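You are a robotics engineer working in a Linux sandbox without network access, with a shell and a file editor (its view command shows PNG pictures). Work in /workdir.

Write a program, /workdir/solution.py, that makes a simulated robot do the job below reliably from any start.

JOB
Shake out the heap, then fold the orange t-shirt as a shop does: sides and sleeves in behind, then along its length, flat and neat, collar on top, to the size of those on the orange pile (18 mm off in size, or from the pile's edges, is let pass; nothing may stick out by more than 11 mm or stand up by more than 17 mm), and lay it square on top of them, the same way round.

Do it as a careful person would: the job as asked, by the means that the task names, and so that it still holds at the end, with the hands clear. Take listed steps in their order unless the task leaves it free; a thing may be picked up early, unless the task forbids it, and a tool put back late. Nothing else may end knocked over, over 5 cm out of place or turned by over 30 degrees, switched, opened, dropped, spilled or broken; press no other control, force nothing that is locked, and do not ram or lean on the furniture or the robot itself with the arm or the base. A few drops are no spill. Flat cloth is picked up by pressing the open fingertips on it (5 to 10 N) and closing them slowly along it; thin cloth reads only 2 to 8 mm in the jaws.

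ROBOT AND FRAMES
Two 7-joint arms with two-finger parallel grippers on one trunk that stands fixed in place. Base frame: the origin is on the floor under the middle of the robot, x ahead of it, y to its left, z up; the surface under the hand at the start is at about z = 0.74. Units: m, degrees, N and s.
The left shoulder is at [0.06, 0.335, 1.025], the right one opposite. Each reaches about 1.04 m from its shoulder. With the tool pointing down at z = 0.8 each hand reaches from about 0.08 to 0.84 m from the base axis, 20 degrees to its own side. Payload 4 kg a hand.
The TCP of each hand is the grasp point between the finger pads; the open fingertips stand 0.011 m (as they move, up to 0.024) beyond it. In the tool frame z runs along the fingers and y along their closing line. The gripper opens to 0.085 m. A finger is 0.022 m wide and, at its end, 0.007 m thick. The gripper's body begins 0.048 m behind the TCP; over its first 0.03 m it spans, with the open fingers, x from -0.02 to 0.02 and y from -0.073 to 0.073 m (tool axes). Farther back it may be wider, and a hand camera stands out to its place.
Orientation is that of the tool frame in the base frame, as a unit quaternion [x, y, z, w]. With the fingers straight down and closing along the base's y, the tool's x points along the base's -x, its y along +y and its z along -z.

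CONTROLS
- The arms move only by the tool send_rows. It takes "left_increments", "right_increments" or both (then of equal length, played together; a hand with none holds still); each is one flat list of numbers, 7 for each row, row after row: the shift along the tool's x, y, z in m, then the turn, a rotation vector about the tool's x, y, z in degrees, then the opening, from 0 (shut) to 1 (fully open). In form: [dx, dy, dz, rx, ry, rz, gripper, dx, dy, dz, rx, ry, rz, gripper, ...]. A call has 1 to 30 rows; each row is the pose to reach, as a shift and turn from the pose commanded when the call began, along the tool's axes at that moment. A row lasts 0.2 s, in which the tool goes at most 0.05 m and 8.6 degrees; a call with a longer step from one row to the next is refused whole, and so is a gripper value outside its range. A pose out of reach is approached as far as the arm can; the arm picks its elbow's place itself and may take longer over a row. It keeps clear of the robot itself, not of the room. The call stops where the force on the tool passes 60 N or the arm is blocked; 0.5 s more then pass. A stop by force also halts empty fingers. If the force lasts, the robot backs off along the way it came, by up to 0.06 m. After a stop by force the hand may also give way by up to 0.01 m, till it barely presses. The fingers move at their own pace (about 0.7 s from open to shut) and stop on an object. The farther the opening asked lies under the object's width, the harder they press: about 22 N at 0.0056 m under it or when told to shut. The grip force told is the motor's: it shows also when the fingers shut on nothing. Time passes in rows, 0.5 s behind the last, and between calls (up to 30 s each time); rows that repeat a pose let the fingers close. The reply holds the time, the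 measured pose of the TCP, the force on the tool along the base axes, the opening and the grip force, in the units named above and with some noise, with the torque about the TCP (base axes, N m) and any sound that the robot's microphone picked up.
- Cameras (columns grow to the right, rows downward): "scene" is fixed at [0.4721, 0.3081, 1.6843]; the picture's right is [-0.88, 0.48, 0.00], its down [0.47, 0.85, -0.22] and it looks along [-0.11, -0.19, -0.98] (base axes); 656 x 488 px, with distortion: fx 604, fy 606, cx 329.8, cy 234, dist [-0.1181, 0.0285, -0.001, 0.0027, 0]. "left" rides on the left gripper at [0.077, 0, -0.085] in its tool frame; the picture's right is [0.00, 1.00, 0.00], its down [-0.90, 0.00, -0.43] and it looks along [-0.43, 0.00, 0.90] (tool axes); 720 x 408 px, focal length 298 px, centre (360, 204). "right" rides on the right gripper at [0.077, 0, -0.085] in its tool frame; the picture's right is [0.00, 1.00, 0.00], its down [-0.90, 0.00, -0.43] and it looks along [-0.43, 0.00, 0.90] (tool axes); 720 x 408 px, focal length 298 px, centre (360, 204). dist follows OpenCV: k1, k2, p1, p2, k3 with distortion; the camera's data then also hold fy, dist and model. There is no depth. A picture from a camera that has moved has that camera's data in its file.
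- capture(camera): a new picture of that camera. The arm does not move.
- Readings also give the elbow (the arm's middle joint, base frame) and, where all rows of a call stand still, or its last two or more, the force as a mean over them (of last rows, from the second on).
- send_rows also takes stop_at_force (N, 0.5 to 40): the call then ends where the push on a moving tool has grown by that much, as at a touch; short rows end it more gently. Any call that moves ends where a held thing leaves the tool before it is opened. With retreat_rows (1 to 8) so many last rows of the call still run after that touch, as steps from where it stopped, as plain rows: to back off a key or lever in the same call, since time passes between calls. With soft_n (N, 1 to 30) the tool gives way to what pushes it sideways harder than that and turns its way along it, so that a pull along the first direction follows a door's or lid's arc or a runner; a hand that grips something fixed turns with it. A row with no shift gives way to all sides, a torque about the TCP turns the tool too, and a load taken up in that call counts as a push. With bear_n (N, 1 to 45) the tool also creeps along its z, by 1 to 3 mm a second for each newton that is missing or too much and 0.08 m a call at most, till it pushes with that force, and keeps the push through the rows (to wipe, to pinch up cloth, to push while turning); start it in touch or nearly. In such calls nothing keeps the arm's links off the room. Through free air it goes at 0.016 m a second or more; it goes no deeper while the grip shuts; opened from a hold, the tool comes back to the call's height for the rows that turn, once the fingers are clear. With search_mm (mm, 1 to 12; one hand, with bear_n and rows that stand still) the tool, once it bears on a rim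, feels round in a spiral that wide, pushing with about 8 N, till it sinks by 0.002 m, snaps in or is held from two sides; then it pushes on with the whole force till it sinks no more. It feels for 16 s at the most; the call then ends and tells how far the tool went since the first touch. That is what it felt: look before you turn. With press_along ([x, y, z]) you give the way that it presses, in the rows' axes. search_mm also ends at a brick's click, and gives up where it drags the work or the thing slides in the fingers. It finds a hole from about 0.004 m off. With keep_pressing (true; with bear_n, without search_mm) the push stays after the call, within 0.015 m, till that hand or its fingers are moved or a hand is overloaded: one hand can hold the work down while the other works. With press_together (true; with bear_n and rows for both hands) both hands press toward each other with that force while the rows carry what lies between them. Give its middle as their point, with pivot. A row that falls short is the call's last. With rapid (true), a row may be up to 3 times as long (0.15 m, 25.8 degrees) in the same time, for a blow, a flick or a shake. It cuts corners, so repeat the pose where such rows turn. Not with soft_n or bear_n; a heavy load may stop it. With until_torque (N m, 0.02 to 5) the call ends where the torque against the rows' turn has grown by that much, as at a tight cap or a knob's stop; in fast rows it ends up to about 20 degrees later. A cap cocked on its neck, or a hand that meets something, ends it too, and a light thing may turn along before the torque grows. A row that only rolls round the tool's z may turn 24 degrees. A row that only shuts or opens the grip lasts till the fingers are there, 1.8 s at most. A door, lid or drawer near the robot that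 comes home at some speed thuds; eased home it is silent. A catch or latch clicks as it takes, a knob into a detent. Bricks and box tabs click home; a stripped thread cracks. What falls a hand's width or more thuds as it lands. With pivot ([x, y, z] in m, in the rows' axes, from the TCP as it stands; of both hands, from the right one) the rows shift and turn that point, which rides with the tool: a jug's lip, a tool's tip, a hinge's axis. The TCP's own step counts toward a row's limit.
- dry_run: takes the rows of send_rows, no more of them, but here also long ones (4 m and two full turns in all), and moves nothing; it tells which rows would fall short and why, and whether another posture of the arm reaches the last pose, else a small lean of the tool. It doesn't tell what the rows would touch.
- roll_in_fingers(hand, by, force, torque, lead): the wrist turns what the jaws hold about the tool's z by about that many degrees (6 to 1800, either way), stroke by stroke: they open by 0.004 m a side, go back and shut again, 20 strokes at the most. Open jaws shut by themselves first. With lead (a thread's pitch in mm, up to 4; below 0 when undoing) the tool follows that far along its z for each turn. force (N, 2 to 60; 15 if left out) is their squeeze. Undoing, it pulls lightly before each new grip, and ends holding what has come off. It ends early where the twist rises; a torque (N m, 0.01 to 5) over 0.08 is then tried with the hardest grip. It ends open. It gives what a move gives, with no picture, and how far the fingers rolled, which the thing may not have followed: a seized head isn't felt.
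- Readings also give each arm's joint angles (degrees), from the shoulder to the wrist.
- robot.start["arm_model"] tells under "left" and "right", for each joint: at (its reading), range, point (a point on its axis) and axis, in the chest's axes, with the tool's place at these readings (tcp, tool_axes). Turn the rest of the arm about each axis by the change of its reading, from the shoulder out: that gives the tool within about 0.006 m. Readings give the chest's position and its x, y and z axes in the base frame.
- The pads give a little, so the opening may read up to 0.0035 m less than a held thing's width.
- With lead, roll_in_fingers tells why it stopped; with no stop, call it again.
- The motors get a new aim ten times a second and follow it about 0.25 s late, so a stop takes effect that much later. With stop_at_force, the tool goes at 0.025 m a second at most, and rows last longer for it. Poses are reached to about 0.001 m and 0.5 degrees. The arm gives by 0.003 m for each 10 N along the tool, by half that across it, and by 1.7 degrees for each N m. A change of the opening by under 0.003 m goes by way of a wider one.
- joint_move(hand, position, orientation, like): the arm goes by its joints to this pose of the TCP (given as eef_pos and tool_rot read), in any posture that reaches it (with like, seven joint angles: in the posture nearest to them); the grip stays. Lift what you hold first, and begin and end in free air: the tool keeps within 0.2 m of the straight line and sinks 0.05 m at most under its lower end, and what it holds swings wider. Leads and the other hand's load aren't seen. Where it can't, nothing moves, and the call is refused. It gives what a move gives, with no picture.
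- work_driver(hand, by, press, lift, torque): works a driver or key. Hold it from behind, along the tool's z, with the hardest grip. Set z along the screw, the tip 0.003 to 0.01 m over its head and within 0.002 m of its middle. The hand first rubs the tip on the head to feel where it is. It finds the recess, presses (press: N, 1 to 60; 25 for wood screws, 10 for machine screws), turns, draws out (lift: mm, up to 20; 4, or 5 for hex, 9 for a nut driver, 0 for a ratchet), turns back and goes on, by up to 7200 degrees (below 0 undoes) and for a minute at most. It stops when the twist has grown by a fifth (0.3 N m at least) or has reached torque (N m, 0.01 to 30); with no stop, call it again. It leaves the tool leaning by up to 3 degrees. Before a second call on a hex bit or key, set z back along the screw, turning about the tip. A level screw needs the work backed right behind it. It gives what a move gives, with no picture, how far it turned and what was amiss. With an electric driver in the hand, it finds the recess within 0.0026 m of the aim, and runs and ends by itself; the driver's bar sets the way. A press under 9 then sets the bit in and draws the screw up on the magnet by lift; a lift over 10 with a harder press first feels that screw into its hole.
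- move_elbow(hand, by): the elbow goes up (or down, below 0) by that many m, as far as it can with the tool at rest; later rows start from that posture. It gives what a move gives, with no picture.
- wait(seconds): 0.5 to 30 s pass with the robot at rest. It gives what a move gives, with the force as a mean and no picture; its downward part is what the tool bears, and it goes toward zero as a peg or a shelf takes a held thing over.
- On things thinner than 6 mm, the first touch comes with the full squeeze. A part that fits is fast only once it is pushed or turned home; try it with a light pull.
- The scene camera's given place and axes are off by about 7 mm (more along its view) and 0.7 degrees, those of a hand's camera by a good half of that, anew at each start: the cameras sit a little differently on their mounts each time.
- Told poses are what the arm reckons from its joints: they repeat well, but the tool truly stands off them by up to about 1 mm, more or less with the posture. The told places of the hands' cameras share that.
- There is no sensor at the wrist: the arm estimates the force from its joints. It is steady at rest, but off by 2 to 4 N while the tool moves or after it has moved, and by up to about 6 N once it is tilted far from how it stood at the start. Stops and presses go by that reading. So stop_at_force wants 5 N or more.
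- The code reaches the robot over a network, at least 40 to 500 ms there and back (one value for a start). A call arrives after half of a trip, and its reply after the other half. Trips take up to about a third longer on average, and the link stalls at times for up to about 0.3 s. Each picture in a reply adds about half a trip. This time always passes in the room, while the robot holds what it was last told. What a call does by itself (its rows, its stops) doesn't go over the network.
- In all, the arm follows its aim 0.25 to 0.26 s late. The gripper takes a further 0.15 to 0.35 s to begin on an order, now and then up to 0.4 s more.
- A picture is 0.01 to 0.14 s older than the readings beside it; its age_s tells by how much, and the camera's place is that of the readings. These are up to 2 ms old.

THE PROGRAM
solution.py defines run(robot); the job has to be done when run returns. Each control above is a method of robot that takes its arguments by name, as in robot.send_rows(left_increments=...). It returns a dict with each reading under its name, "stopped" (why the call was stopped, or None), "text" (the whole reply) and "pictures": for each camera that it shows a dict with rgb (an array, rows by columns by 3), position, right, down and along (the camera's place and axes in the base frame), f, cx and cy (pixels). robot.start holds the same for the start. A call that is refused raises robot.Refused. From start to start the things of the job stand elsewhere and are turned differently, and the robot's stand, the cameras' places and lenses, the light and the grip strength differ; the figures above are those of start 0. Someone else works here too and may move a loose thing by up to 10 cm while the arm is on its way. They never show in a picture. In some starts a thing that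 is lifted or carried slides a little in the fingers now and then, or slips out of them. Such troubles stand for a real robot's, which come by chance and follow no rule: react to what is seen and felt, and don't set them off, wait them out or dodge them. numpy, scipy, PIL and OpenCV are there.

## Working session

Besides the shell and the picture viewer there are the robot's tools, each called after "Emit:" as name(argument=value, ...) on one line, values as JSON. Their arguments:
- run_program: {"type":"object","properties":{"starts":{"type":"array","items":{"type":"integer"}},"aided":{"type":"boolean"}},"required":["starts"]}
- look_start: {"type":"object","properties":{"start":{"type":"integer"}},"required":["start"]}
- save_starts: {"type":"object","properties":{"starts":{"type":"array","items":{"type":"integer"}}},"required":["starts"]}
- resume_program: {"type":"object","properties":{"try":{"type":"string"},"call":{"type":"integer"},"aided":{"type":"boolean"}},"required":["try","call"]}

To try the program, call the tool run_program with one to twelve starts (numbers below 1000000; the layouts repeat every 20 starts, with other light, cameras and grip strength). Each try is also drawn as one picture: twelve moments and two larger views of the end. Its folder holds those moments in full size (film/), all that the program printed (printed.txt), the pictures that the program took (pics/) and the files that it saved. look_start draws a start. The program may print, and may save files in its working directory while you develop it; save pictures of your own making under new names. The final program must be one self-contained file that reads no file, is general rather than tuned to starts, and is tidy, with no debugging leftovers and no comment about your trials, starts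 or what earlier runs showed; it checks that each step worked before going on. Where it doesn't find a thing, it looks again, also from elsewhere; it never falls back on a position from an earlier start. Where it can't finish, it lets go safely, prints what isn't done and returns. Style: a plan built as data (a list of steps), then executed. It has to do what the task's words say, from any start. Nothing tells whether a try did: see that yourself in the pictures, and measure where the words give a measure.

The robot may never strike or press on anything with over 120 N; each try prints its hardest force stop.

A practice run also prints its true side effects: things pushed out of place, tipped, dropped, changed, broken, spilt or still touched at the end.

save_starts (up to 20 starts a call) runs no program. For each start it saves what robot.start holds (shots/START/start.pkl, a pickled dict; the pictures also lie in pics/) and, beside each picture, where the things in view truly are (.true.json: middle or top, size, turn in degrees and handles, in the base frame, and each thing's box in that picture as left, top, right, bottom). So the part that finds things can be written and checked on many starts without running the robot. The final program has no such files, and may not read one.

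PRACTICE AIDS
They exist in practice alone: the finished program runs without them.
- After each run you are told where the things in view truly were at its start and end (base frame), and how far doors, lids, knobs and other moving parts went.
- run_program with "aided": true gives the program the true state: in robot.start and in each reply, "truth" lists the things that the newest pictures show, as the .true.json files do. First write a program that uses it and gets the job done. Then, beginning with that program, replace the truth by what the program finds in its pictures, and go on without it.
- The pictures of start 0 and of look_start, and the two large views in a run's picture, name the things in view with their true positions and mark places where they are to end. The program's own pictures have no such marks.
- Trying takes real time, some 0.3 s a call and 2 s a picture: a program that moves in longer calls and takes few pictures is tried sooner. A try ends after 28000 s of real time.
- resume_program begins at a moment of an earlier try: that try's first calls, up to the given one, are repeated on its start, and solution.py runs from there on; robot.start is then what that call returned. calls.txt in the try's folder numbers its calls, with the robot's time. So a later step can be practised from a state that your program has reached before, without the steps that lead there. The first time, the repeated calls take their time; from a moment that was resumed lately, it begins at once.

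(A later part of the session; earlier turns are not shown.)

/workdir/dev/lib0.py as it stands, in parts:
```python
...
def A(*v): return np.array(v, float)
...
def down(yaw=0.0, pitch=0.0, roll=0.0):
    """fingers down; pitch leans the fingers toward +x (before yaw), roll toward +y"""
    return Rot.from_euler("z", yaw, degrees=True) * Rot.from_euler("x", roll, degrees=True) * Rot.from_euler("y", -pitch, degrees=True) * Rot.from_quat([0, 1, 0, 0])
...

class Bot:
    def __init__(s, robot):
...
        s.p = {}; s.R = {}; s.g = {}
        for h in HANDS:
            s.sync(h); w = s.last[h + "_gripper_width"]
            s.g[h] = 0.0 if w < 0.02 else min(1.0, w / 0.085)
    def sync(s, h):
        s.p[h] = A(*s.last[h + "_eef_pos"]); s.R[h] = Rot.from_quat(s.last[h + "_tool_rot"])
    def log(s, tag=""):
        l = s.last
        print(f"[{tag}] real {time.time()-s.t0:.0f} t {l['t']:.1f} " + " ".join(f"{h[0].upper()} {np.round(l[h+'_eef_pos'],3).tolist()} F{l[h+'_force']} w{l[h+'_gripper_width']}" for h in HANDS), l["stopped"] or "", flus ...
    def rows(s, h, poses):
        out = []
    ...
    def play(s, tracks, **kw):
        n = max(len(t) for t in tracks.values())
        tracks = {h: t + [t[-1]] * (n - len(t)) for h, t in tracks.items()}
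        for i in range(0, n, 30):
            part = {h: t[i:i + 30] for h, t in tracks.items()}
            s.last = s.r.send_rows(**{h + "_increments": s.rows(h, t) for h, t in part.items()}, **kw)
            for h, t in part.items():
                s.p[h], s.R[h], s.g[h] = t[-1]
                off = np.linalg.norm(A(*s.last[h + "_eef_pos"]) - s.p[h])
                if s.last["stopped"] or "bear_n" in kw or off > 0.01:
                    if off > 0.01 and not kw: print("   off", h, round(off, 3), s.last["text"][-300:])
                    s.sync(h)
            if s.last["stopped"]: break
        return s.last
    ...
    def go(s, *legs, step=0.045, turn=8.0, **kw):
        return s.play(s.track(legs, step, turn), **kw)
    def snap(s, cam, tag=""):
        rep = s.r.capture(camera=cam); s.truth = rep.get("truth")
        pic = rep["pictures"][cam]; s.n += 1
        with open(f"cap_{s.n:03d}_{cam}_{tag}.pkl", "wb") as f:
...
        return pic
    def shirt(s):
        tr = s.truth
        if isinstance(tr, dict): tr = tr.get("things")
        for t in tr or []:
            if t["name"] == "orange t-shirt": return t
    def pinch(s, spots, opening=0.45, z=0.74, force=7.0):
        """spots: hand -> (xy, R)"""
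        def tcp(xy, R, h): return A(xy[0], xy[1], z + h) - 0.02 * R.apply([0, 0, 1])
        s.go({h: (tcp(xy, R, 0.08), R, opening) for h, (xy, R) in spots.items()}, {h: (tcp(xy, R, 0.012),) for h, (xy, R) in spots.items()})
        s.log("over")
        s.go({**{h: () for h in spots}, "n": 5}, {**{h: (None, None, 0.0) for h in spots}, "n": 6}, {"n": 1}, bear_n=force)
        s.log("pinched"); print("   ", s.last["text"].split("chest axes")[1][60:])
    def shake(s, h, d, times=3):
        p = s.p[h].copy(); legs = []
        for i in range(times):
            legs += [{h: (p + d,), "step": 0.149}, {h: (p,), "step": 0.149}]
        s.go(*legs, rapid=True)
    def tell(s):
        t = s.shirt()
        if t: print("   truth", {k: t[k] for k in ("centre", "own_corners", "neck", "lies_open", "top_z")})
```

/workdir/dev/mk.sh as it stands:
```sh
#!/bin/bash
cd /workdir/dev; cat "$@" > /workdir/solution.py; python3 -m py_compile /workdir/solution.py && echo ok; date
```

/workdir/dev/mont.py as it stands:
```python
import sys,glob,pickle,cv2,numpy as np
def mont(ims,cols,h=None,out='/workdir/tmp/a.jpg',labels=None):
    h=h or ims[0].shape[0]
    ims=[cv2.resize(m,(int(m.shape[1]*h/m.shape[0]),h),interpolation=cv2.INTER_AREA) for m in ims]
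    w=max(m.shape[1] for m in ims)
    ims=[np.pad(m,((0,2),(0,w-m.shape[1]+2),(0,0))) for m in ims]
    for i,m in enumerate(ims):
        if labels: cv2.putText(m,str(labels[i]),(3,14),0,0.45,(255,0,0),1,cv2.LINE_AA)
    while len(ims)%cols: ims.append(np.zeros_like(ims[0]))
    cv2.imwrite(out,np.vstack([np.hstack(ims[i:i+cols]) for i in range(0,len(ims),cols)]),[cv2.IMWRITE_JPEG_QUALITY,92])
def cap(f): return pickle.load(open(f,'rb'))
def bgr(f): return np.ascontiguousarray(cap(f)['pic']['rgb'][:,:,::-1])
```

View /workdir/tmp/a.jpg

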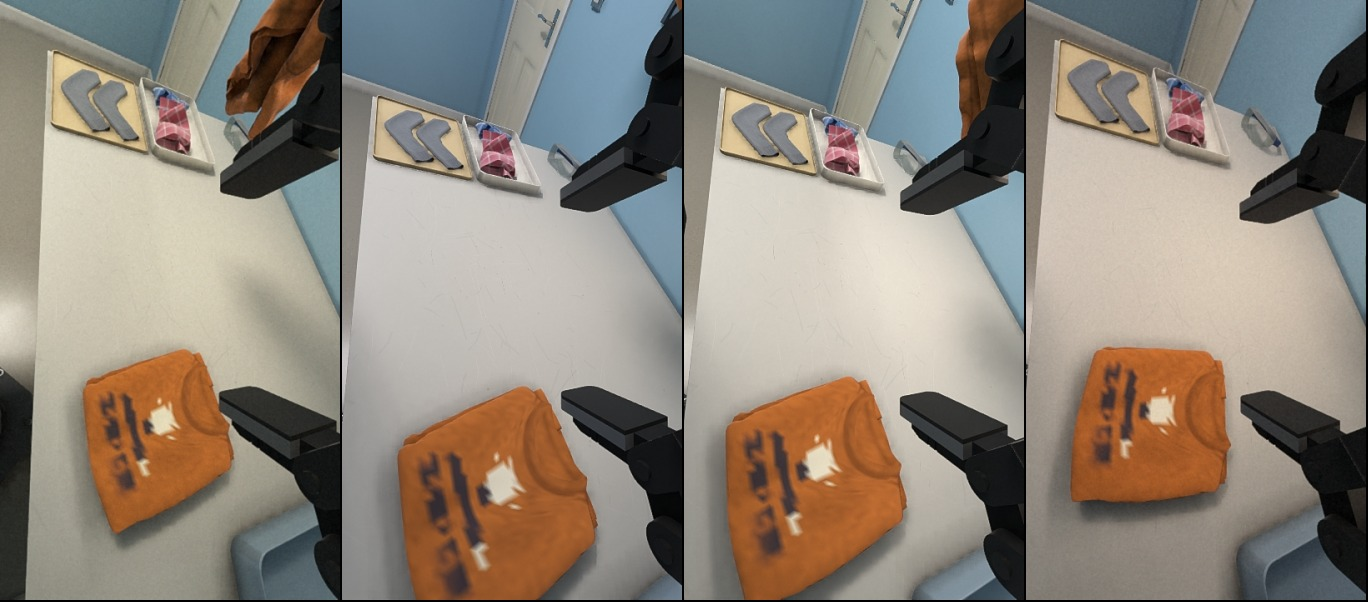

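```bash
cd /workdir/dev; cat > kin.py <<'EOF'
import pickle, numpy as np
from scipy.spatial.transform import Rotation as Rot
S=pickle.load(open('/workdir/shots/0/start.pkl','rb'))
def fk(h,q,S=S):
    m=S['arm_model'][h]; P=np.array(m['point']); Ax=np.array(m['axis']); c=np.array(S['chest position'])
    R=Rot.identity(); t=np.zeros(3); pts=[]; axes=[]
    for i in range(7):
        pts.append(R.apply(P[i])+t+c); axes.append(R.apply(Ax[i]))
        r=Rot.from_rotvec(Ax[i]/np.linalg.norm(Ax[i])*np.radians(q[i]-m['at'][i]))
        t=R.apply(P[i]-r.apply(P[i]))+t; R=R*r
    return R.apply(m['tcp'])+t+c, R*Rot.from_matrix(np.array(m['tool_axes']).T), np.array(pts), np.array(axes)
if __name__=='__main__':
    for h in ('left','right'):
        p,R,pts,ax=fk(h,[0]*7); print(h,p,R.as_matrix().round(2)); print(np.c_[pts,ax].round(3))
    print(fk('right',[-22.9, 32.6, -58.1, 103.9, 7.7, 38.3, 173.2])[0])
EOF
python3 kin.py
python3 - <<'EOF'
s=open('lib0.py').read()
s=s.replace('''    def log(s, tag=""):
        l = s.last
        print(''','''    def log(s, tag=""):
        l = s.last
        say("     ", l["left_joint angles"], l["left_elbow"], l["right_joint angles"], l["right_elbow"])
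        say(''').replace(''', l["stopped"] or "", flush=True)''',''', l["stopped"] or "")''')
s=s.replace('print("   off"','say("   off"').replace('''s.log("pinched"); print("   ", s.last["text"].split("chest axes")[1][60:])''','s.log("pinched")').replace('if t: print(','if t: say(')
s=s.replace('class Bot:','''def say(*a):
    with open("log.txt", "a") as f: print(*a, file=f)

class Bot:''')
open('lib0.py','w').write(s)
EOF
cat > e3.py <<'EOF'
def run(robot):
    b = Bot(robot)
    var = {0.4308: 0, 0.4054: 1, 0.3374: 2, 0.4809: 3}[robot.start["left_eef_pos"][0]]
    t = b.shirt(); b.tell()
    b.go({"right": (A(0.42, 0.0, 1.0), down(-30))}); b.log("view")
    b.pinch({"left": (t["own_corners"][2][:2], down(-90))})
    b.go({"left": (b.p["left"] + A(0, 0, 0.1),)}, {"left": (A(0.5, 0.2, 1.30), Rot.from_euler("y", -30, degrees=True) * down(-90))}); b.log("up")
    b.shake("left", A(0, 0, -0.1), 2); b.log("shaken")
    b.go({"left": (A(0.5, 0.2, 1.22),)}, {"left": (A(0.5, 0.62, 0.83), down(-90))}); b.log("laid")
    b.snap("right"); b.tell(); t = b.shirt()
    k = 3 if var in (0, 1) else 0
    b.pinch({"right": (t["own_corners"][k][:2], Rot.from_euler("x", 15, degrees=True) * down(-90))})
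    RL = Rot.from_euler("y", -30, degrees=True) * down(-90); RR = Rot.from_euler("y", -20, degrees=True) * Rot.from_euler("x", 20, degrees=True) * down(-90)
    b.go({"right": (b.p["right"] + A(0, 0, 0.1),)}, {"left": (A(0.5, 0.5, 1.2), RL), "right": (A(0.5, 0.05, 1.2), RR)}); b.log("both up")
    for i in range(5):
        b.go({"left": (b.p["left"] + A(0, 0.015, 0),)}, {"left": (), "n": 2}); b.log("stretch")
        if b.last["left_force"][1] < -5: break
    b.snap("scene"); b.tell()
    pl, pr = b.p["left"].copy(), b.p["right"].copy()
    legs = []
    for i in range(3):
        legs += [{"left": (pl - A(0, 0, 0.1),), "right": (pr - A(0, 0, 0.1),), "step": 0.149}, {"left": (pl,), "right": (pr,), "step": 0.149}]
    b.go(*legs, rapid=True); b.log("shaken")
    b.snap("scene"); b.tell()
    w = pl[1] - pr[1]
    R2 = Rot.from_euler("x", 15, degrees=True) * down(-90)
    b.go({"left": (A(0.7, 0.13 + w, 1.15),), "right": (A(0.7, 0.13, 1.15),)}, {"left": (A(0.3, 0.13 + w, 0.78), down(-90)), "right": (A(0.3, 0.13, 0.78), R2)}); b.log("laid")
    b.go({"left": (None, None, 0.6), "right": (None, None, 0.6), "n": 2}, {"left": (A(0.4, 0.36, 1.12), down(0, -15), 1.0), "right": (A(0.35, 0.0, 1.0), down(-30), 1.0)}); b.log("off")
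    b.snap("left"); b.snap("scene"); b.tell()
EOF
./mk.sh lib0.py e3.py
```

```text
left [0.06006594 0.32855925 2.0695564 ] [[-1.  0.  0.]
 [-0. -1. -0.]
 [ 0. -0.  1.]]
[[ 0.06   0.33   0.897  0.     0.    -1.   ]
 [ 0.06   0.335  1.025  0.     1.     0.   ]
 [ 0.06   0.342  1.235 -0.    -0.     1.   ]
 [ 0.06   0.335  1.446 -0.     1.    -0.   ]
 [ 0.06   0.329  1.654  0.    -0.     1.   ]
 [ 0.06   0.329  1.76  -0.     1.     0.   ]
 [ 0.06   0.329  1.928  0.    -0.     1.   ]]
right [ 0.06016151 -0.32877585  2.06959732] [[-1.  0.  0.]
 [-0. -1. -0.]
 [ 0. -0.  1.]]
[[ 0.06  -0.33   0.897  0.     0.     1.   ]
 [ 0.06  -0.335  1.025 -0.     1.     0.   ]
 [ 0.06  -0.342  1.235 -0.    -0.    -1.   ]
 [ 0.06  -0.335  1.446 -0.     1.    -0.   ]
 [ 0.06  -0.329  1.654 -0.     0.    -1.   ]
 [ 0.06  -0.329  1.76  -0.     1.     0.   ]
 [ 0.06  -0.329  1.927 -0.     0.    -1.   ]]
[ 0.47860232 -0.07047465  0.96440334]
ok
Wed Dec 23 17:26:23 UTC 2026
```

Emit:
run_program(starts=[0,1,2], aided=true)

```text
start 0: the program ran to its end; ended at 61 s after 22 calls; force stops 0; side effects: none; picture: runs/005_start0/film.png
truly, at the start (base frame, m): orange t-shirt middle [0.486, 0.308, 0.776], its own corners (two of the hem, then the upper outer ends) [[0.559, 0.304, 0.743], [0.474, 0.287, 0.76], [0.47, 0.409, 0.741], [0.54, 0.231, 0.741]], the middle of its top edge [0.393, 0.356, 0.742], 17% lying open; folded orange t-shirt middle [0.448, -0.059, 0.771], turned -80.0 degrees; folded orange t-shirt middle [0.459, -0.047, 0.75], turned -82.0 degrees
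truly, at the end (base frame, m): orange t-shirt middle [0.726, 0.558, 0.77], its own corners (two of the hem, then the upper outer ends) [[0.692, 0.392, 0.749], [0.716, 0.664, 0.745], [0.833, 0.687, 0.743], [0.69, 0.348, 0.75]], the middle of its top edge [0.747, 0.523, 0.745], 23% lying open; folded orange t-shirt middle [0.448, -0.059, 0.771], turned -80.0 degrees; folded orange t-shirt middle [0.459, -0.047, 0.75], turned -82.0 degrees

start 1: the program ran to its end; ended at 54 s after 22 calls; force stops 0; side effects: none; picture: runs/005_start1/film.png
truly, at the start (base frame, m): orange t-shirt middle [0.444, 0.322, 0.776], its own corners (two of the hem, then the upper outer ends) [[0.371, 0.326, 0.743], [0.456, 0.343, 0.76], [0.46, 0.221, 0.741], [0.39, 0.399, 0.741]], the middle of its top edge [0.537, 0.274, 0.742], 17% lying open; folded orange t-shirt middle [0.396, -0.075, 0.771], turned -79.0 degrees; folded orange t-shirt middle [0.407, -0.063, 0.75], turned -81.0 degrees
truly, at the end (base frame, m): orange t-shirt middle [0.67, 0.403, 0.76], its own corners (two of the hem, then the upper outer ends) [[0.718, 0.303, 0.742], [0.725, 0.584, 0.742], [0.662, 0.615, 0.749], [0.668, 0.137, 0.751]], the middle of its top edge [0.592, 0.384, 0.742], 33% lying open; folded orange t-shirt middle [0.396, -0.075, 0.771], turned -79.0 degrees; folded orange t-shirt middle [0.407, -0.063, 0.75], turned -81.0 degrees

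start 2: the program ran to its end; ended at 64 s after 22 calls; force stops 1, the hardest at 61 N; side effects: none; picture: runs/005_start2/film.png
truly, at the start (base frame, m): orange t-shirt middle [0.444, 0.322, 0.776], its own corners (two of the hem, then the upper outer ends) [[0.371, 0.326, 0.743], [0.456, 0.344, 0.76], [0.459, 0.221, 0.741], [0.39, 0.399, 0.741]], the middle of its top edge [0.537, 0.274, 0.742], 17% lying open; folded orange t-shirt middle [0.383, -0.07, 0.771], turned -80.0 degrees; folded orange t-shirt middle [0.395, -0.058, 0.75], turned -83.0 degrees; grey school sock middle [0.312, 0.814, 0.748], its own corners (two of the hem, then the upper outer ends) [[0.347, 0.956, 0.749], [0.246, 0.82, 0.749], [0.322, 0.662, 0.75], [0.371, 0.69, 0.751]], the middle of its top edge [0.316, 0.842, 0.745], 100% lying open; grey school sock middle [0.396, 0.814, 0.748], its own corners (two of the hem, then the upper outer ends) [[0.43, 0.956, 0.749], [0.33, 0.82, 0.749], [0.406, 0.662, 0.75], [0.455, 0.69, 0.751]], the middle of its top edge [0.4, 0.842, 0.745], 100% lying open; sock tray middle [0.35, 0.813, 0.746], turned -90.0 degrees; pink wiping cloth middle [0.575, 0.759, 0.766], its own corners [[0.61, 0.67, 0.754], [0.599, 0.741, 0.745], [0.541, 0.881, 0.786], [0.613, 0.7, 0.777]], 24% lying open
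truly, at the end (base frame, m): orange t-shirt middle [0.585, 0.344, 0.758], its own corners (two of the hem, then the upper outer ends) [[0.572, 0.225, 0.749], [0.535, 0.326, 0.742], [0.59, 0.599, 0.754], [0.573, 0.166, 0.741]], the middle of its top edge [0.524, 0.418, 0.747], 30% lying open; folded orange t-shirt middle [0.383, -0.07, 0.771], turned -80.0 degrees; folded orange t-shirt middle [0.395, -0.058, 0.75], turned -83.0 degrees
```

```bash
cd /workdir/dev; cat ../runs/005_start0/log.txt | cut -c1-260; grep -h -E "off (l|r)|stop" ../runs/005_start[12]/log.txt | cut -c1-300;  python3 -c "
from mont import *
fs=[f for i in range(3) for f in [sorted(glob.glob(f'/workdir/runs/005_start{i}/cap*'))[k] for k in (0,2,3)]]
mont([bgr(f) for f in fs],3,300)"
```

```text
   truth {'centre': [0.486, 0.308, 0.776], 'own_corners': [[0.559, 0.304, 0.743], [0.474, 0.287, 0.76], [0.47, 0.409, 0.741], [0.54, 0.231, 0.741]], 'neck': [0.393, 0.356, 0.742], 'lies_open': 0.17, 'top_z': 0.872}
      [1.3, 14.2, 35.9, 80.5, -8.3, 87.9, -146.0] [0.167, 0.334, 1.4321] [47.9, 26.8, 8.9, 80.3, -4.2, 73.6, 111.3] [0.1919, -0.192, 1.4001]
[view] real 1 t 1.5 L [0.431, 0.505, 1.11] F[0.2, -0.7, 0.4] w0.0851 R [0.421, -0.0, 1.0] F[-0.2, 1.5, -0.2] w0.0851 
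      [-4.8, 38.6, 9.1, 111.9, -11.1, 30.5, -68.6] [0.322, 0.3571, 1.353] [47.9, 26.6, 8.8, 80.4, -4.1, 73.5, 111.4] [0.1911, -0.1928, 1.401]
[over] real 4 t 5.0 L [0.47, 0.409, 0.772] F[0.2, -0.4, 0.4] w0.0389 R [0.42, 0.0, 1.0] F[-0.4, 0.5, -0.5] w0.0851 
      [-5.0, 39.2, 8.8, 112.3, -11.5, 29.4, -68.1] [0.3249, 0.3579, 1.3502] [47.9, 26.6, 8.8, 80.4, -4.1, 73.5, 111.4] [0.1911, -0.1928, 1.401]
[pinched] real 57 t 14.9 L [0.469, 0.409, 0.766] F[-0.7, -1.0, 6.4] w0.0065 R [0.42, 0.0, 1.0] F[-0.6, 0.7, -0.3] w0.0851 
      [26.3, 3.3, 1.8, 64.2, 12.1, 84.9, -112.9] [0.0839, 0.3241, 1.4449] [47.9, 26.6, 8.8, 80.4, -4.1, 73.6, 111.4] [0.1907, -0.1931, 1.4]
[up] real 78 t 18.5 L [0.501, 0.198, 1.296] F[-0.2, 0.8, -1.6] w0.0065 R [0.42, 0.0, 1.0] F[0.2, 1.0, -0.1] w0.0851 
      [25.1, 3.2, 0.7, 64.4, 12.1, 84.8, -112.8] [0.0829, 0.325, 1.445] [47.9, 26.6, 8.8, 80.4, -4.1, 73.5, 111.4] [0.1909, -0.193, 1.4009]
[shaken] real 88 t 20.8 L [0.5, 0.2, 1.297] F[0.1, 0.2, -1.0] w0.0065 R [0.42, 0.0, 1.0] F[0.5, 0.9, -0.8] w0.0851 
      [-22.6, 42.8, 18.3, 87.5, -15.6, 52.1, -44.3] [0.3229, 0.446, 1.332] [47.9, 26.6, 8.8, 80.4, -4.1, 73.5, 111.4] [0.1909, -0.193, 1.4009]
[laid] real 109 t 25.3 L [0.5, 0.62, 0.829] F[-0.2, -0.8, -0.6] w0.0065 R [0.42, 0.0, 1.0] F[0.9, 0.2, 0.7] w0.0851 
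   truth {'centre': [0.503, 0.369, 0.763], 'own_corners': [[0.451, 0.195, 0.742], [0.409, 0.315, 0.748], [0.501, 0.619, 0.81], [0.531, 0.176, 0.741]], 'neck': [0.512, 0.35, 0.767], 'lies_open': 0.3, 'top_z': 0.831}
      [-22.6, 42.8, 18.3, 87.5, -15.6, 52.1, -44.3] [0.3229, 0.446, 1.332] [48.2, 60.3, 14.9, 61.9, -31.0, 52.7, 65.9] [0.3091, -0.0611, 1.2321]
[over] real 126 t 28.6 L [0.5, 0.62, 0.829] F[0.9, -0.8, 0.8] w0.0065 R [0.53, 0.171, 0.772] F[-0.2, -1.2, -0.4] w0.038 
      [-22.6, 42.8, 18.3, 87.5, -15.6, 52.1, -44.3] [0.3229, 0.446, 1.332] [48.1, 60.8, 14.5, 61.9, -31.0, 51.1, 66.1] [0.3099, -0.06, 1.2289]
[pinched] real 178 t 37.4 L [0.5, 0.62, 0.829] F[-0.1, -1.7, -0.1] w0.0065 R [0.533, 0.175, 0.767] F[1.2, 1.5, 8.1] w0.0049 
      [-15.2, 1.9, 16.5, 84.5, -16.9, 68.1, -55.7] [0.0742, 0.34, 1.4449] [53.4, 18.4, 23.1, 64.4, -14.3, 72.1, 62.1] [0.1449, -0.225, 1.4229]
[both up] real 200 t 41.3 L [0.5, 0.5, 1.198] F[0.3, 0.4, 0.3] w0.0065 R [0.501, 0.051, 1.195] F[-0.8, 0.9, 0.2] w0.0049 
      [-16.7, 3.1, 17.7, 83.4, -18.5, 68.9, -53.0] [0.0818, 0.3429, 1.445] [53.4, 18.4, 23.1, 64.4, -14.3, 72.1, 62.1] [0.1449, -0.225, 1.4229]
[stretch] real 206 t 42.6 L [0.5, 0.515, 1.197] F[0.0, -0.2, -0.6] w0.0065 R [0.501, 0.051, 1.195] F[-0.1, 0.5, 0.4] w0.0049 
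      [-18.3, 4.2, 18.8, 82.3, -20.0, 69.8, -50.4] [0.0901, 0.346, 1.4441] [53.4, 18.4, 23.1, 64.4, -14.3, 72.1, 62.1] [0.1449, -0.225, 1.4229]
[stretch] real 212 t 44.0 L [0.5, 0.53, 1.197] F[-1.1, -0.4, -0.1] w0.0065 R [0.501, 0.051, 1.195] F[0.0, 0.2, 1.2] w0.0049 
      [-19.8, 5.5, 19.8, 80.9, -21.5, 70.8, -48.0] [0.098, 0.3499, 1.443] [53.4, 18.4, 23.1, 64.4, -14.3, 72.1, 62.1] [0.1449, -0.225, 1.4229]
[stretch] real 217 t 45.3 L [0.5, 0.544, 1.197] F[-1.4, -0.7, -1.0] w0.0065 R [0.501, 0.051, 1.195] F[-0.6, 0.5, 0.9] w0.0049 
      [-21.5, 6.9, 20.7, 79.4, -23.0, 71.9, -45.6] [0.1069, 0.355, 1.4421] [53.4, 18.4, 23.1, 64.4, -14.3, 72.1, 62.1] [0.1449, -0.225, 1.4229]
[stretch] real 223 t 46.6 L [0.5, 0.56, 1.197] F[-0.5, -0.3, -0.6] w0.0065 R [0.501, 0.051, 1.195] F[-0.3, 1.2, 1.0] w0.0049 
      [-23.2, 8.2, 21.5, 77.9, -24.5, 73.0, -43.4] [0.1149, 0.3599, 1.4411] [53.3, 18.4, 23.1, 64.4, -14.3, 72.1, 62.1] [0.1449, -0.225, 1.4229]
[stretch] real 229 t 48.0 L [0.5, 0.574, 1.197] F[-0.9, -1.3, -1.0] w0.0065 R [0.501, 0.052, 1.195] F[0.2, 2.6, 0.1] w0.0049 
   truth {'centre': [0.511, 0.33, 1.086], 'own_corners': [[0.521, 0.188, 0.849], [0.502, 0.509, 0.875], [0.51, 0.574, 1.182], [0.508, 0.067, 1.169]], 'neck': [0.532, 0.295, 1.158], 'lies_open': 0.16, 'top_z': 1.201}
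      [-29.5, 8.1, 13.7, 77.8, -22.8, 72.3, -44.7] [0.1101, 0.365, 1.4411] [55.7, 18.5, 26.9, 64.5, -15.9, 72.4, 63.1] [0.1419, -0.2208, 1.423]
[shaken] real 246 t 51.2 L [0.5, 0.574, 1.198] F[-0.6, -1.6, -1.7] w0.0065 R [0.501, 0.051, 1.196] F[0.9, 2.0, -0.1] w0.0043 
   truth {'centre': [0.511, 0.331, 1.084], 'own_corners': [[0.518, 0.19, 0.846], [0.501, 0.513, 0.875], [0.51, 0.575, 1.182], [0.508, 0.067, 1.171]], 'neck': [0.532, 0.296, 1.153], 'lies_open': 0.15, 'top_z': 1.201}
   off left 0.542  at its end (1 is at the shoulder); short by 0.033 m and 0.0 degrees)
left joints allow a turn about the tool's z of: [240.0, -130.0]
right joints allow a turn about the tool's z of: [230.0, -110.0]
chest position: [0.0, -0.0001, 1.025]
chest axes: [[1.0, 0.0, 0.0], [0.0, 1.0, 0.0], [0.0, 0.0, 1.0]]
   off right 0.524  at its end (1 is at the shoulder); short by 0.033 m and 0.0 degrees)
left joints allow a turn about the tool's z of: [240.0, -130.0]
right joints allow a turn about the tool's z of: [230.0, -110.0]
chest position: [0.0, -0.0001, 1.025]
chest axes: [[1.0, 0.0, 0.0], [0.0, 1.0, 0.0], [0.0, 0.0, 1.0]]
      [-29.6, 41.2, 13.5, 35.8, -27.3, 79.6, -52.8] [0.299, 0.4717, 1.3412] [34.2, 56.0, 23.7, 2.1, -29.8, 95.0, 58.5] [0.3529, -0.1379, 1.258]
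[laid] real 260 t 54.4 L [0.699, 0.654, 1.146] F[-1.0, -2.0, 0.8] w0.0065 R [0.671, 0.12, 1.149] F[-0.6, 2.7, -0.9] w0.0043 
      [21.9, 16.2, 36.7, 78.2, -5.8, 103.3, -165.7] [0.1739, 0.2909, 1.428] [59.8, 20.0, 15.8, 91.0, -5.8, 69.8, 107.2] [0.138, -0.207, 1.4201]
[off] real 277 t 59.9 L [0.401, 0.361, 1.121] F[0.3, -0.9, -0.3] w0.0828 R [0.349, -0.001, 1.001] F[-0.3, 1.5, 0.8] w0.0851 
   truth {'centre': [0.726, 0.558, 0.77], 'own_corners': [[0.692, 0.392, 0.749], [0.716, 0.664, 0.745], [0.833, 0.687, 0.743], [0.69, 0.348, 0.75]], 'neck': [0.747, 0.523, 0.745], 'lies_open': 0.23, 'top_z': 0.824}
   off left 0.543  its end (1 is at the shoulder); short by 0.03 m and 0.0 degrees)
   off right 0.527  its end (1 is at the shoulder); short by 0.03 m and 0.0 degrees)
   off left 0.393 4 at its end (1 is at the shoulder); short by 0.012 m and 0.0 degrees)
   off right 0.425 4 at its end (1 is at the shoulder); short by 0.012 m and 0.0 degrees)
[shaken] real 309 t 53.6 L [0.505, 0.7, 0.773] F[-2.3, -4.7, 5.5] w0.0036 R [0.534, 0.306, 0.777] F[-0.4, 3.8, 2.2] w0.0072 stopped in row 2 (left hand): the force on the tool passed its limit at 61 N (the readings are from after the stop); the commanded pose is now the measured one
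   off left 0.323 short by 0.021 m and 0.0 degrees)
stops so far: 1, the hardest at 61 N
   off right 0.328 short by 0.021 m and 0.0 degrees)
stops so far: 1, the hardest at 61 N
```

View /workdir/tmp/a.jpg

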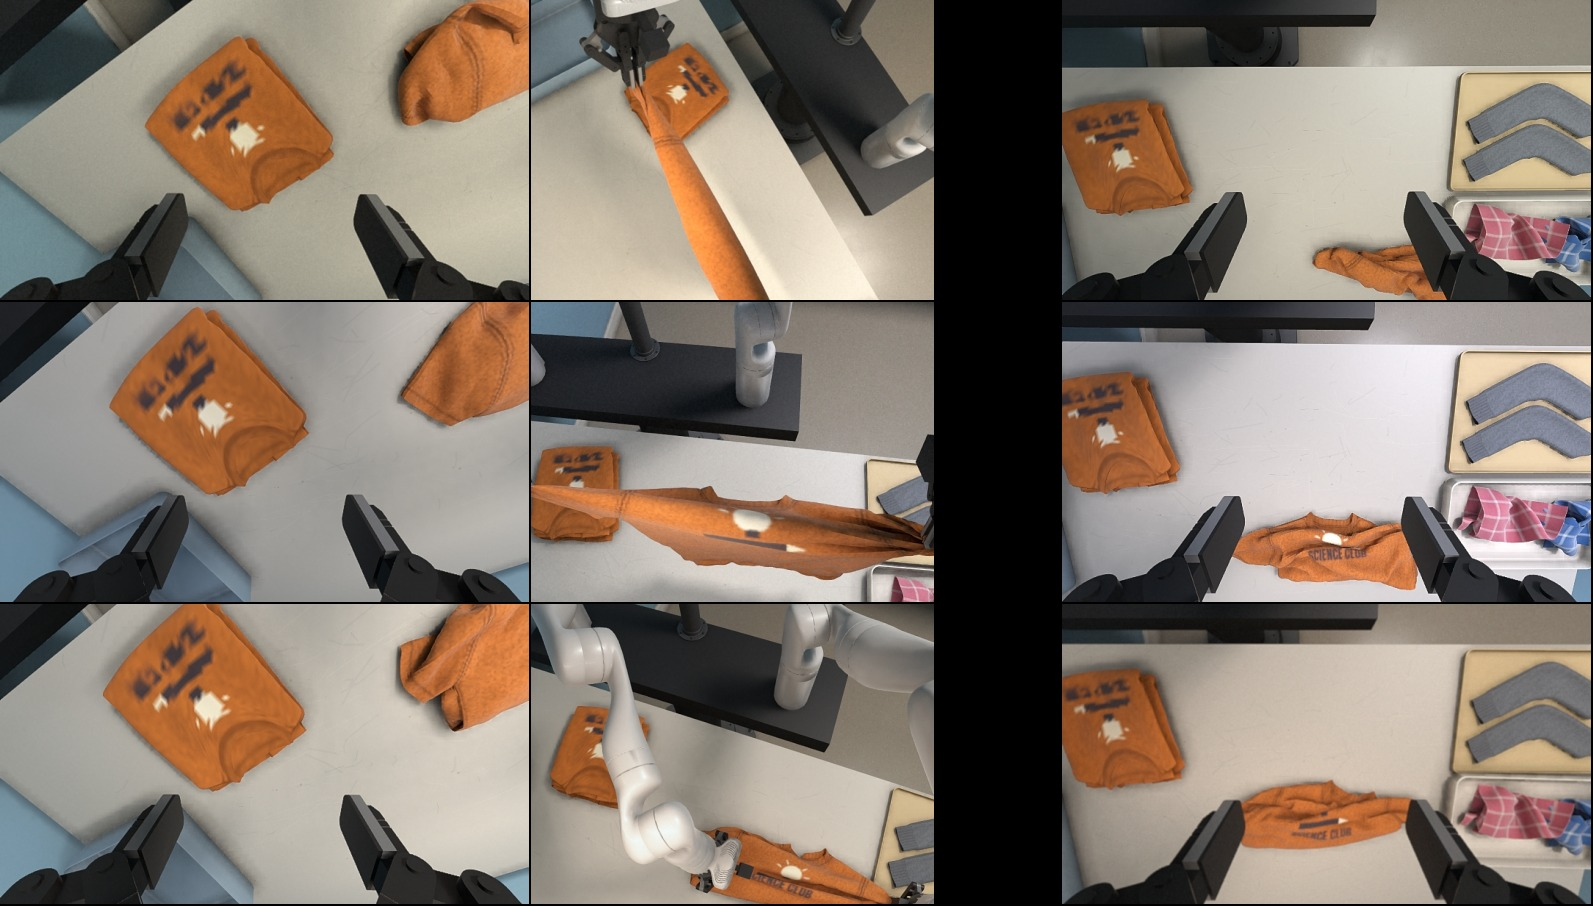

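```bash
cd /workdir/dev; cat > lib1.py <<'EOF'
import time, pickle, os
import numpy as np, cv2
from scipy.spatial.transform import Rotation as Rot

HANDS = ("left", "right")
SHOULDER = {"left": np.array([0.06, 0.335, 1.025]), "right": np.array([0.06, -0.335, 1.025])}
TABLE = 0.74
Z = np.array([0, 0, 1.0])
def A(*v): return np.array(v, float)
def P(xy, h): return A(xy[0], xy[1], TABLE + h)
def unit(v):
    v = np.asarray(v, float); return v / (np.linalg.norm(v) + 1e-12)
def down(yaw=0.0, pitch=0.0):
    return Rot.from_euler("z", yaw, degrees=True) * Rot.from_euler("y", -pitch, degrees=True) * Rot.from_quat([0, 1, 0, 0])
def wrist_reach(h, tip, R): return np.linalg.norm(tip - 0.332 * R.apply(Z) - SHOULDER[h])
def leaned(h, tip, yaw, pitch=0.0, level=False, far=0.70):
    """least lean that brings the fingertips to tip"""
    R = down(yaw, pitch)
    out = unit((tip - SHOULDER[h]) * [1, 1, 0]); axis = np.cross(out, Z)
    if level:
        y = R.apply([0, 1, 0]); axis = y * np.sign(axis @ y)
    best = None
    for a in range(0, 80):
        Q = Rot.from_rotvec(np.radians(a) * axis) * R
        if wrist_reach(h, tip, Q) <= far: return Q
    raise RuntimeError(f"out of reach {h} {tip}")
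def say(*a):
    with open("log.txt", "a") as f: print(*a, file=f)

class Bot:
    """poses are those of the shut fingertips (0.022 beyond the TCP)"""
    TIP = 0.022
    def __init__(s, robot):
        s.r = robot; s.last = robot.start; s.truth = robot.start.get("truth"); s.n = 0; s.t0 = time.time()
        s.p = {}; s.R = {}; s.g = {}; s.yaw = {}
        for h in HANDS:
            s.sync(h); w = s.last[h + "_gripper_width"]
            s.g[h] = 0.0 if w < 0.015 else min(1.0, w / 0.085)
            x = s.R[h].apply([-1, 0, 0]); s.yaw[h] = (np.degrees(np.arctan2(x[1], x[0])) - 40) % 360 - 320
    def sync(s, h):
        s.R[h] = Rot.from_quat(s.last[h + "_tool_rot"]); s.p[h] = A(*s.last[h + "_eef_pos"]) + s.TIP * s.R[h].apply(Z)
    def log(s, tag=""):
        l = s.last
        say(f"[{tag}] real {time.time()-s.t0:.0f} t {l['t']:.1f} " + " ".join(f"{h[0].upper()} {np.round(s.p[h],3).tolist()} F{l[h+'_force']} w{l[h+'_gripper_width']*1000:.1f}" for h in HANDS), l["stopped"] or "")
        say("  q  ", l["left_joint angles"], l["left_elbow"], l["right_joint angles"], l["right_elbow"])
    def rows(s, h, poses):
        out = []; Ri = s.R[h].inv(); p0 = s.p[h] - s.TIP * s.R[h].apply(Z)
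        for p, R, g in poses:
            out += [*Ri.apply(p - s.TIP * R.apply(Z) - p0), *(Ri * R).as_rotvec(degrees=True), g]
        return [float(v) for v in out]
    def play(s, tracks, **kw):
        n = max(len(t) for t in tracks.values())
        for i in range(0, n, 30):
            part = {h: t[i:i + 30] for h, t in tracks.items()}
            s.last = s.r.send_rows(**{h + "_increments": s.rows(h, t) for h, t in part.items()}, **kw)
            bad = False
            for h, t in part.items():
                want = t[-1]; s.sync(h); off = np.linalg.norm(s.p[h] - want[0]); s.g[h] = want[2]
                if not (s.last["stopped"] or "bear_n" in kw or off > 0.015): s.p[h], s.R[h] = want[:2]
                elif "bear_n" not in kw and "stop_at_force" not in kw: bad = True
            if bad:
                s.log("BAD"); say(s.last["text"][-700:]); raise RuntimeError("move fell short")
            if s.last["stopped"]: break
        return s.last
    def track(s, legs, step=0.045, turn=8.0):
        """leg: hand -> dict(p, yaw, pitch, level, g, R); 'n', 'step'"""
        hands = [h for h in HANDS if any(h in l for l in legs)]
        cur = {h: (s.p[h], s.R[h], s.g[h], s.yaw[h]) for h in hands}; tr = {h: [] for h in hands}
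        for l in legs:
            goal = {}; n = l.get("n", 1)
            for h in hands:
                a = l.get(h, {}); p = np.asarray(a.get("p", cur[h][0]), float); yaw = a.get("yaw", cur[h][3])
                if "R" in a: R = a["R"]
                elif a.get("keep") or not ({"p", "yaw", "pitch"} & set(a)): R = cur[h][1]
                else: R = leaned(h, p, yaw, a.get("pitch", 0), a.get("level", False))
                goal[h] = (p, R, a.get("g", cur[h][2]), yaw)
            def pose(h, u):
                c, g = cur[h], goal[h]
                l0 = c[1] * down(c[3]).inv(); l1 = g[1] * down(g[3]).inv()
                lean = l0 * Rot.from_rotvec(u * (l0.inv() * l1).as_rotvec())
                return c[0] + u * (g[0] - c[0]), lean * down(c[3] + u * (g[3] - c[3])), c[2] + u * (g[2] - c[2])
            while True:
                ok = True
                for h in hands:
                    ps = [pose(h, k / n) for k in range(n + 1)]
                    for a, b in zip(ps, ps[1:]):
                        d = np.linalg.norm(b[0] - s.TIP * b[1].apply(Z) - a[0] + s.TIP * a[1].apply(Z))
                        if d > l.get("step", step) + 1e-9 or np.degrees((a[1].inv() * b[1]).magnitude()) > l.get("turn", turn): ok = False
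                if ok: break
                n += 1
            for h in hands: tr[h] += [pose(h, k / n) for k in range(1, n + 1)]
            cur = goal
        for h in hands: s.yaw[h] = cur[h][3]
        return tr
    def go(s, *legs, step=0.048, turn=8.4, **kw):
        return s.play(s.track(legs, step, turn), **kw)
    def snap(s, cam, tag=""):
        rep = s.r.capture(camera=cam); s.truth = rep.get("truth")
        pic = rep["pictures"][cam]; s.n += 1
        with open(f"cap_{s.n:03d}_{cam}_{tag}.pkl", "wb") as f:
            pickle.dump({"pic": pic, "truth": rep.get("truth"), "state": {k: v for k, v in s.last.items() if k not in ("pictures", "truth")}}, f)
        return pic
    def shirt(s):
        for t in s.truth or []:
            if t["name"] == "orange t-shirt": return t
    def tell(s):
        t = s.shirt()
        if t: say("   truth", t["own_corners"], "neck", t["neck"], "open", t["lies_open"], "top", t["top_z"])
    def pinch(s, spots, opening=0.45, h0=0.010, force=7.0, rows=5):
        """spots: hand -> (xy, yaw)"""
        R = {h: leaned(h, P(xy, 0), yaw, level=True) for h, (xy, yaw) in spots.items()}
        s.go({h: dict(p=P(xy, 0.07), R=R[h], yaw=yaw, g=opening) for h, (xy, yaw) in spots.items()}, {h: dict(p=P(xy, h0), keep=True) for h, (xy, yaw) in spots.items()})
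        tr = {h: [(s.p[h], s.R[h], opening)] * 4 + [(s.p[h] + s.R[h].apply([0.0003 * (k % 2), 0, 0]), s.R[h], opening * max(0, 1 - k / rows)) for k in range(1, rows + 3)] for h in spots}
        s.play(tr, bear_n=force)
        s.log("pinched")
    def shake(s, hands, d, times=3):
        legs = []
        for i in range(times):
            legs += [{**{h: dict(p=s.p[h] + d, keep=True) for h in hands}, "step": 0.149}, {**{h: dict(p=s.p[h], keep=True) for h in hands}, "step": 0.149}]
        s.go(*legs, rapid=True)
    def let_go(s, hands, g=0.4):
        s.go({**{h: dict(g=g) for h in hands}}, {h: dict(p=s.p[h] + 0.08 * Z, keep=True) for h in hands})
    def survey(s, tag="", xy=(0.40, 0.37)):
        s.go({"left": dict(p=P(xy, 0.45), yaw=-180, pitch=-25, g=1.0), "right": dict(p=A(0.40, -0.05, 0.98), yaw=-90, g=1.0)} if False else
             {"left": dict(p=A(xy[0] + 0.09, xy[1], 1.2), yaw=-10, pitch=-12, g=1.0), "right": dict(p=A(0.42, -0.05, 0.95), yaw=-90, g=1.0)})
        pic = s.snap("left", tag); s.tell(); s.log("survey"); return pic
EOF
cat > e4.py <<'EOF'
def run(robot):
    b = Bot(robot)
    var = {0.4308: 0, 0.4054: 1, 0.3374: 2, 0.4809: 3}[robot.start["left_eef_pos"][0]]
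    t = b.shirt(); b.tell()
    b.go({"right": dict(p=A(0.42, -0.05, 0.95), yaw=-90)})
    b.pinch({"left": (t["own_corners"][2][:2], -90)})
    b.go({"left": dict(p=b.p["left"] + 0.1 * Z)}, {"left": dict(p=A(0.45, 0.2, 1.27))}); b.log("up")
    b.shake(["left"], A(0, 0, -0.1), 2)
    b.go({"left": dict(p=A(0.45, 0.2, 1.2))}, {"left": dict(p=A(0.45, 0.62, 0.80))}); b.log("laid")
    b.snap("right"); b.tell(); t = b.shirt()
    b.pinch({"right": (t["own_corners"][3][:2], -90)})
    b.go({"right": dict(p=b.p["right"] + 0.1 * Z)}, {"left": dict(p=A(0.5, 0.60, 1.13)), "right": dict(p=A(0.5, 0.11, 1.13))}); b.log("both up")
    b.shake(HANDS, A(0, 0, -0.07), 2)
    b.go({"left": dict(p=A(0.66, 0.61, 1.10)), "right": dict(p=A(0.66, 0.12, 1.10))}, {"left": dict(p=A(0.35, 0.61, 0.79)), "right": dict(p=A(0.35, 0.12, 0.79))}, {"left": dict(p=A(0.30, 0.61, 0.755)), "right": dict(p=A(0.30, 0.12, 0.755))}); b.log("laid")
    b.let_go(HANDS)
    b.survey("a"); t = b.shirt()
    c = np.array(t["own_corners"])[:, :2]; hem = c[:2][np.argsort(c[:2, 1])]; d = unit(hem[1] - hem[0]); n = A(-d[1], d[0])
    yaw = -90 if var < 2 else -180
    b.pinch({"right": (hem[0] + 0.015 * d + 0.015 * n, yaw), "left": (hem[1] - 0.015 * d + 0.015 * n, yaw)}, opening=0.4)
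    w = 0.30 if var < 2 else 0.27
    def both(x, z): return {"left": dict(p=A(x, 0.36 + w / 2, z)), "right": dict(p=A(x, 0.36 - w / 2, z))}
    b.go(both(0.55, 0.9), both(0.5, 1.19)); b.log("hem up"); b.snap("scene"); b.tell()
    b.shake(HANDS, A(0, 0, -0.07), 2)
    b.go(both(0.68, 1.16), both(0.33, 0.80), both(0.27, 0.755)); b.log("laid")
    b.let_go(HANDS)
    b.survey("b")
EOF
./mk.sh lib1.py e4.py
```

```text
ok
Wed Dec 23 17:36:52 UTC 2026
```

Emit:
run_program(starts=[0,1,2,3], aided=true)

```text
start 0: the program crashed; ended at 57 s after 14 calls; force stops 0; side effects: none; picture: runs/006_start0/film.png
truly, at the start (base frame, m): orange t-shirt middle [0.486, 0.308, 0.776], its own corners (two of the hem, then the upper outer ends) [[0.559, 0.304, 0.743], [0.474, 0.287, 0.76], [0.47, 0.409, 0.741], [0.54, 0.231, 0.741]], the middle of its top edge [0.393, 0.356, 0.742], 17% lying open; folded orange t-shirt middle [0.448, -0.059, 0.771], turned -80.0 degrees; folded orange t-shirt middle [0.459, -0.047, 0.75], turned -82.0 degrees
truly, at the end (base frame, m): orange t-shirt middle [0.396, 0.379, 0.748], its own corners (two of the hem, then the upper outer ends) [[0.646, 0.238, 0.746], [0.598, 0.57, 0.749], [0.31, 0.605, 0.753], [0.31, 0.123, 0.761]], the middle of its top edge [0.345, 0.335, 0.762], 75% lying open; folded orange t-shirt middle [0.448, -0.059, 0.771], turned -80.0 degrees; folded orange t-shirt middle [0.459, -0.047, 0.75], turned -82.0 degrees
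Traceback (most recent call last):
  File "solution.py", line 142, in run
    b.survey("a"); t = b.shirt()
    ~~~~~~~~^^^^^
  File "solution.py", line 124, in survey
    s.go({"left": dict(p=P(xy, 0.45), yaw=-180, pitch=-25, g=1.0), "right": dict(p=A(0.40, -0.05, 0.98), yaw=-90, g=1.0)} if False else
    ~~~~^^^^^^^^^^^^^^^^^^^^^^^^^^^^^^^^^^^^^^^^^^^^^^^^^^^^^^^^^^^^^^^^^^^^^^^^^^^^^^^^^^^^^^^^^^^^^^^^^^^^^^^^^^^^^^^^^^^^^^^^^^^^^^^
  File "solution.py", line 96, in go
    return s.play(s.track(legs, step, turn), **kw)
           ~~~~~~^^^^^^^^^^^^^^^^^^^^^^^^^^^^^^^^^
  File "solution.py", line 62, in play
    s.log("BAD"); say(s.last["text"][-700:]); raise RuntimeError("move fell short")
                                              ^^^^^^^^^^^^^^^^^^^^^^^^^^^^^^^^^^^^^
RuntimeError: move fell short

start 1: the program crashed; ended at 17 s after 4 calls; force stops 1, the hardest at 60 N; side effects: club tee is still touched; picture: runs/006_start1/film.png
truly, at the start (base frame, m): orange t-shirt middle [0.444, 0.322, 0.776], its own corners (two of the hem, then the upper outer ends) [[0.371, 0.326, 0.743], [0.456, 0.343, 0.76], [0.46, 0.221, 0.741], [0.39, 0.399, 0.741]], the middle of its top edge [0.537, 0.274, 0.742], 17% lying open; folded orange t-shirt middle [0.396, -0.075, 0.771], turned -79.0 degrees; folded orange t-shirt middle [0.407, -0.063, 0.75], turned -81.0 degrees
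truly, at the end (base frame, m): orange t-shirt middle [0.442, 0.314, 0.791], its own corners (two of the hem, then the upper outer ends) [[0.371, 0.326, 0.742], [0.456, 0.334, 0.749], [0.458, 0.224, 0.884], [0.39, 0.399, 0.741]], the middle of its top edge [0.545, 0.275, 0.742], 17% lying open; folded orange t-shirt middle [0.396, -0.075, 0.771], turned -79.0 degrees; folded orange t-shirt middle [0.407, -0.063, 0.75], turned -81.0 degrees; shirt tub middle [0.619, -0.357, 0.775], turned 1.0 degrees
Traceback (most recent call last):
  File "solution.py", line 133, in run
    b.go({"left": dict(p=b.p["left"] + 0.1 * Z)}, {"left": dict(p=A(0.45, 0.2, 1.27))}); b.log("up")
    ~~~~^^^^^^^^^^^^^^^^^^^^^^^^^^^^^^^^^^^^^^^^^^^^^^^^^^^^^^^^^^^^^^^^^^^^^^^^^^^^^^^
  File "solution.py", line 96, in go
    return s.play(s.track(legs, step, turn), **kw)
           ~~~~~~^^^^^^^^^^^^^^^^^^^^^^^^^^^^^^^^^
  File "solution.py", line 62, in play
    s.log("BAD"); say(s.last["text"][-700:]); raise RuntimeError("move fell short")
                                              ^^^^^^^^^^^^^^^^^^^^^^^^^^^^^^^^^^^^^
RuntimeError: move fell short

start 2: the program crashed; ended at 20 s after 4 calls; force stops 0; side effects: club tee is still touched; picture: runs/006_start2/film.png
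truly, at the start (base frame, m): orange t-shirt middle [0.444, 0.322, 0.776], its own corners (two of the hem, then the upper outer ends) [[0.371, 0.326, 0.743], [0.456, 0.344, 0.76], [0.459, 0.221, 0.741], [0.39, 0.399, 0.741]], the middle of its top edge [0.537, 0.274, 0.742], 17% lying open; folded orange t-shirt middle [0.383, -0.07, 0.771], turned -80.0 degrees; folded orange t-shirt middle [0.395, -0.058, 0.75], turned -83.0 degrees; grey school sock middle [0.312, 0.814, 0.748], its own corners (two of the hem, then the upper outer ends) [[0.347, 0.956, 0.749], [0.246, 0.82, 0.749], [0.322, 0.662, 0.75], [0.371, 0.69, 0.751]], the middle of its top edge [0.316, 0.842, 0.745], 100% lying open; grey school sock middle [0.396, 0.814, 0.748], its own corners (two of the hem, then the upper outer ends) [[0.43, 0.956, 0.749], [0.33, 0.82, 0.749], [0.406, 0.662, 0.75], [0.455, 0.69, 0.751]], the middle of its top edge [0.4, 0.842, 0.745], 100% lying open; sock tray middle [0.35, 0.813, 0.746], turned -90.0 degrees; pink wiping cloth middle [0.575, 0.759, 0.766], its own corners [[0.61, 0.67, 0.754], [0.599, 0.741, 0.745], [0.541, 0.881, 0.786], [0.613, 0.7, 0.777]], 24% lying open
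truly, at the end (base frame, m): orange t-shirt middle [0.451, 0.226, 0.986], its own corners (two of the hem, then the upper outer ends) [[0.491, 0.274, 0.759], [0.441, 0.197, 0.922], [0.452, 0.206, 1.252], [0.41, 0.186, 0.762]], the middle of its top edge [0.413, 0.312, 1.006], 10% lying open; folded orange t-shirt middle [0.383, -0.07, 0.771], turned -80.0 degrees; folded orange t-shirt middle [0.395, -0.058, 0.75], turned -83.0 degrees; shirt tub middle [0.64, -0.355, 0.775], turned 0.0 degrees
Traceback (most recent call last):
  File "solution.py", line 133, in run
    b.go({"left": dict(p=b.p["left"] + 0.1 * Z)}, {"left": dict(p=A(0.45, 0.2, 1.27))}); b.log("up")
    ~~~~^^^^^^^^^^^^^^^^^^^^^^^^^^^^^^^^^^^^^^^^^^^^^^^^^^^^^^^^^^^^^^^^^^^^^^^^^^^^^^^
  File "solution.py", line 96, in go
    return s.play(s.track(legs, step, turn), **kw)
           ~~~~~~^^^^^^^^^^^^^^^^^^^^^^^^^^^^^^^^^
  File "solution.py", line 62, in play
    s.log("BAD"); say(s.last["text"][-700:]); raise RuntimeError("move fell short")
                                              ^^^^^^^^^^^^^^^^^^^^^^^^^^^^^^^^^^^^^
RuntimeError: move fell short

start 3: the program crashed; ended at 19 s after 4 calls; force stops 0; side effects: club tee is still touched; picture: runs/006_start3/film.png
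truly, at the start (base frame, m): orange t-shirt middle [0.444, 0.322, 0.776], its own corners (two of the hem, then the upper outer ends) [[0.371, 0.326, 0.743], [0.456, 0.343, 0.76], [0.46, 0.221, 0.741], [0.39, 0.399, 0.741]], the middle of its top edge [0.537, 0.274, 0.742], 17% lying open; folded orange t-shirt middle [0.393, -0.039, 0.771], turned -99.0 degrees; folded orange t-shirt middle [0.402, -0.044, 0.75], turned -102.0 degrees; pink wiping cloth middle [0.576, 0.758, 0.766], its own corners [[0.61, 0.67, 0.754], [0.599, 0.741, 0.745], [0.541, 0.881, 0.786], [0.614, 0.699, 0.777]], 24% lying open; grey school sock middle [0.396, 0.814, 0.748], its own corners (two of the hem, then the upper outer ends) [[0.431, 0.955, 0.749], [0.33, 0.82, 0.749], [0.406, 0.662, 0.75], [0.455, 0.69, 0.751]], the middle of its top edge [0.401, 0.842, 0.745], 100% lying open; washing tray middle [0.595, 0.813, 0.757], turned -90.0 degrees; sock tray middle [0.35, 0.813, 0.746], turned -90.0 degrees; grey school sock middle [0.312, 0.814, 0.748], its own corners (two of the hem, then the upper outer ends) [[0.347, 0.955, 0.749], [0.246, 0.82, 0.749], [0.322, 0.662, 0.75], [0.371, 0.69, 0.751]], the middle of its top edge [0.317, 0.842, 0.745], 100% lying open; blue wiping cloth middle [0.595, 0.9, 0.762], its own corners [[0.639, 0.883, 0.745], [0.583, 0.809, 0.746], [0.58, 0.938, 0.775], [0.653, 0.986, 0.757]], 24% lying open
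truly, at the end (base frame, m): orange t-shirt middle [0.457, 0.217, 0.997], its own corners (two of the hem, then the upper outer ends) [[0.489, 0.228, 0.77], [0.432, 0.199, 0.934], [0.45, 0.203, 1.245], [0.41, 0.22, 0.773]], the middle of its top edge [0.482, 0.314, 1.016], 11% lying open; folded orange t-shirt middle [0.393, -0.039, 0.771], turned -99.0 degrees; folded orange t-shirt middle [0.402, -0.044, 0.75], turned -102.0 degrees; shirt tub middle [0.64, -0.355, 0.775], turned 0.0 degrees
Traceback (most recent call last):
  File "solution.py", line 133, in run
    b.go({"left": dict(p=b.p["left"] + 0.1 * Z)}, {"left": dict(p=A(0.45, 0.2, 1.27))}); b.log("up")
    ~~~~^^^^^^^^^^^^^^^^^^^^^^^^^^^^^^^^^^^^^^^^^^^^^^^^^^^^^^^^^^^^^^^^^^^^^^^^^^^^^^^
  File "solution.py", line 96, in go
    return s.play(s.track(legs, step, turn), **kw)
           ~~~~~~^^^^^^^^^^^^^^^^^^^^^^^^^^^^^^^^^
  File "solution.py", line 62, in play
    s.log("BAD"); say(s.last["text"][-700:]); raise RuntimeError("move fell short")
                                              ^^^^^^^^^^^^^^^^^^^^^^^^^^^^^^^^^^^^^
RuntimeError: move fell short
```

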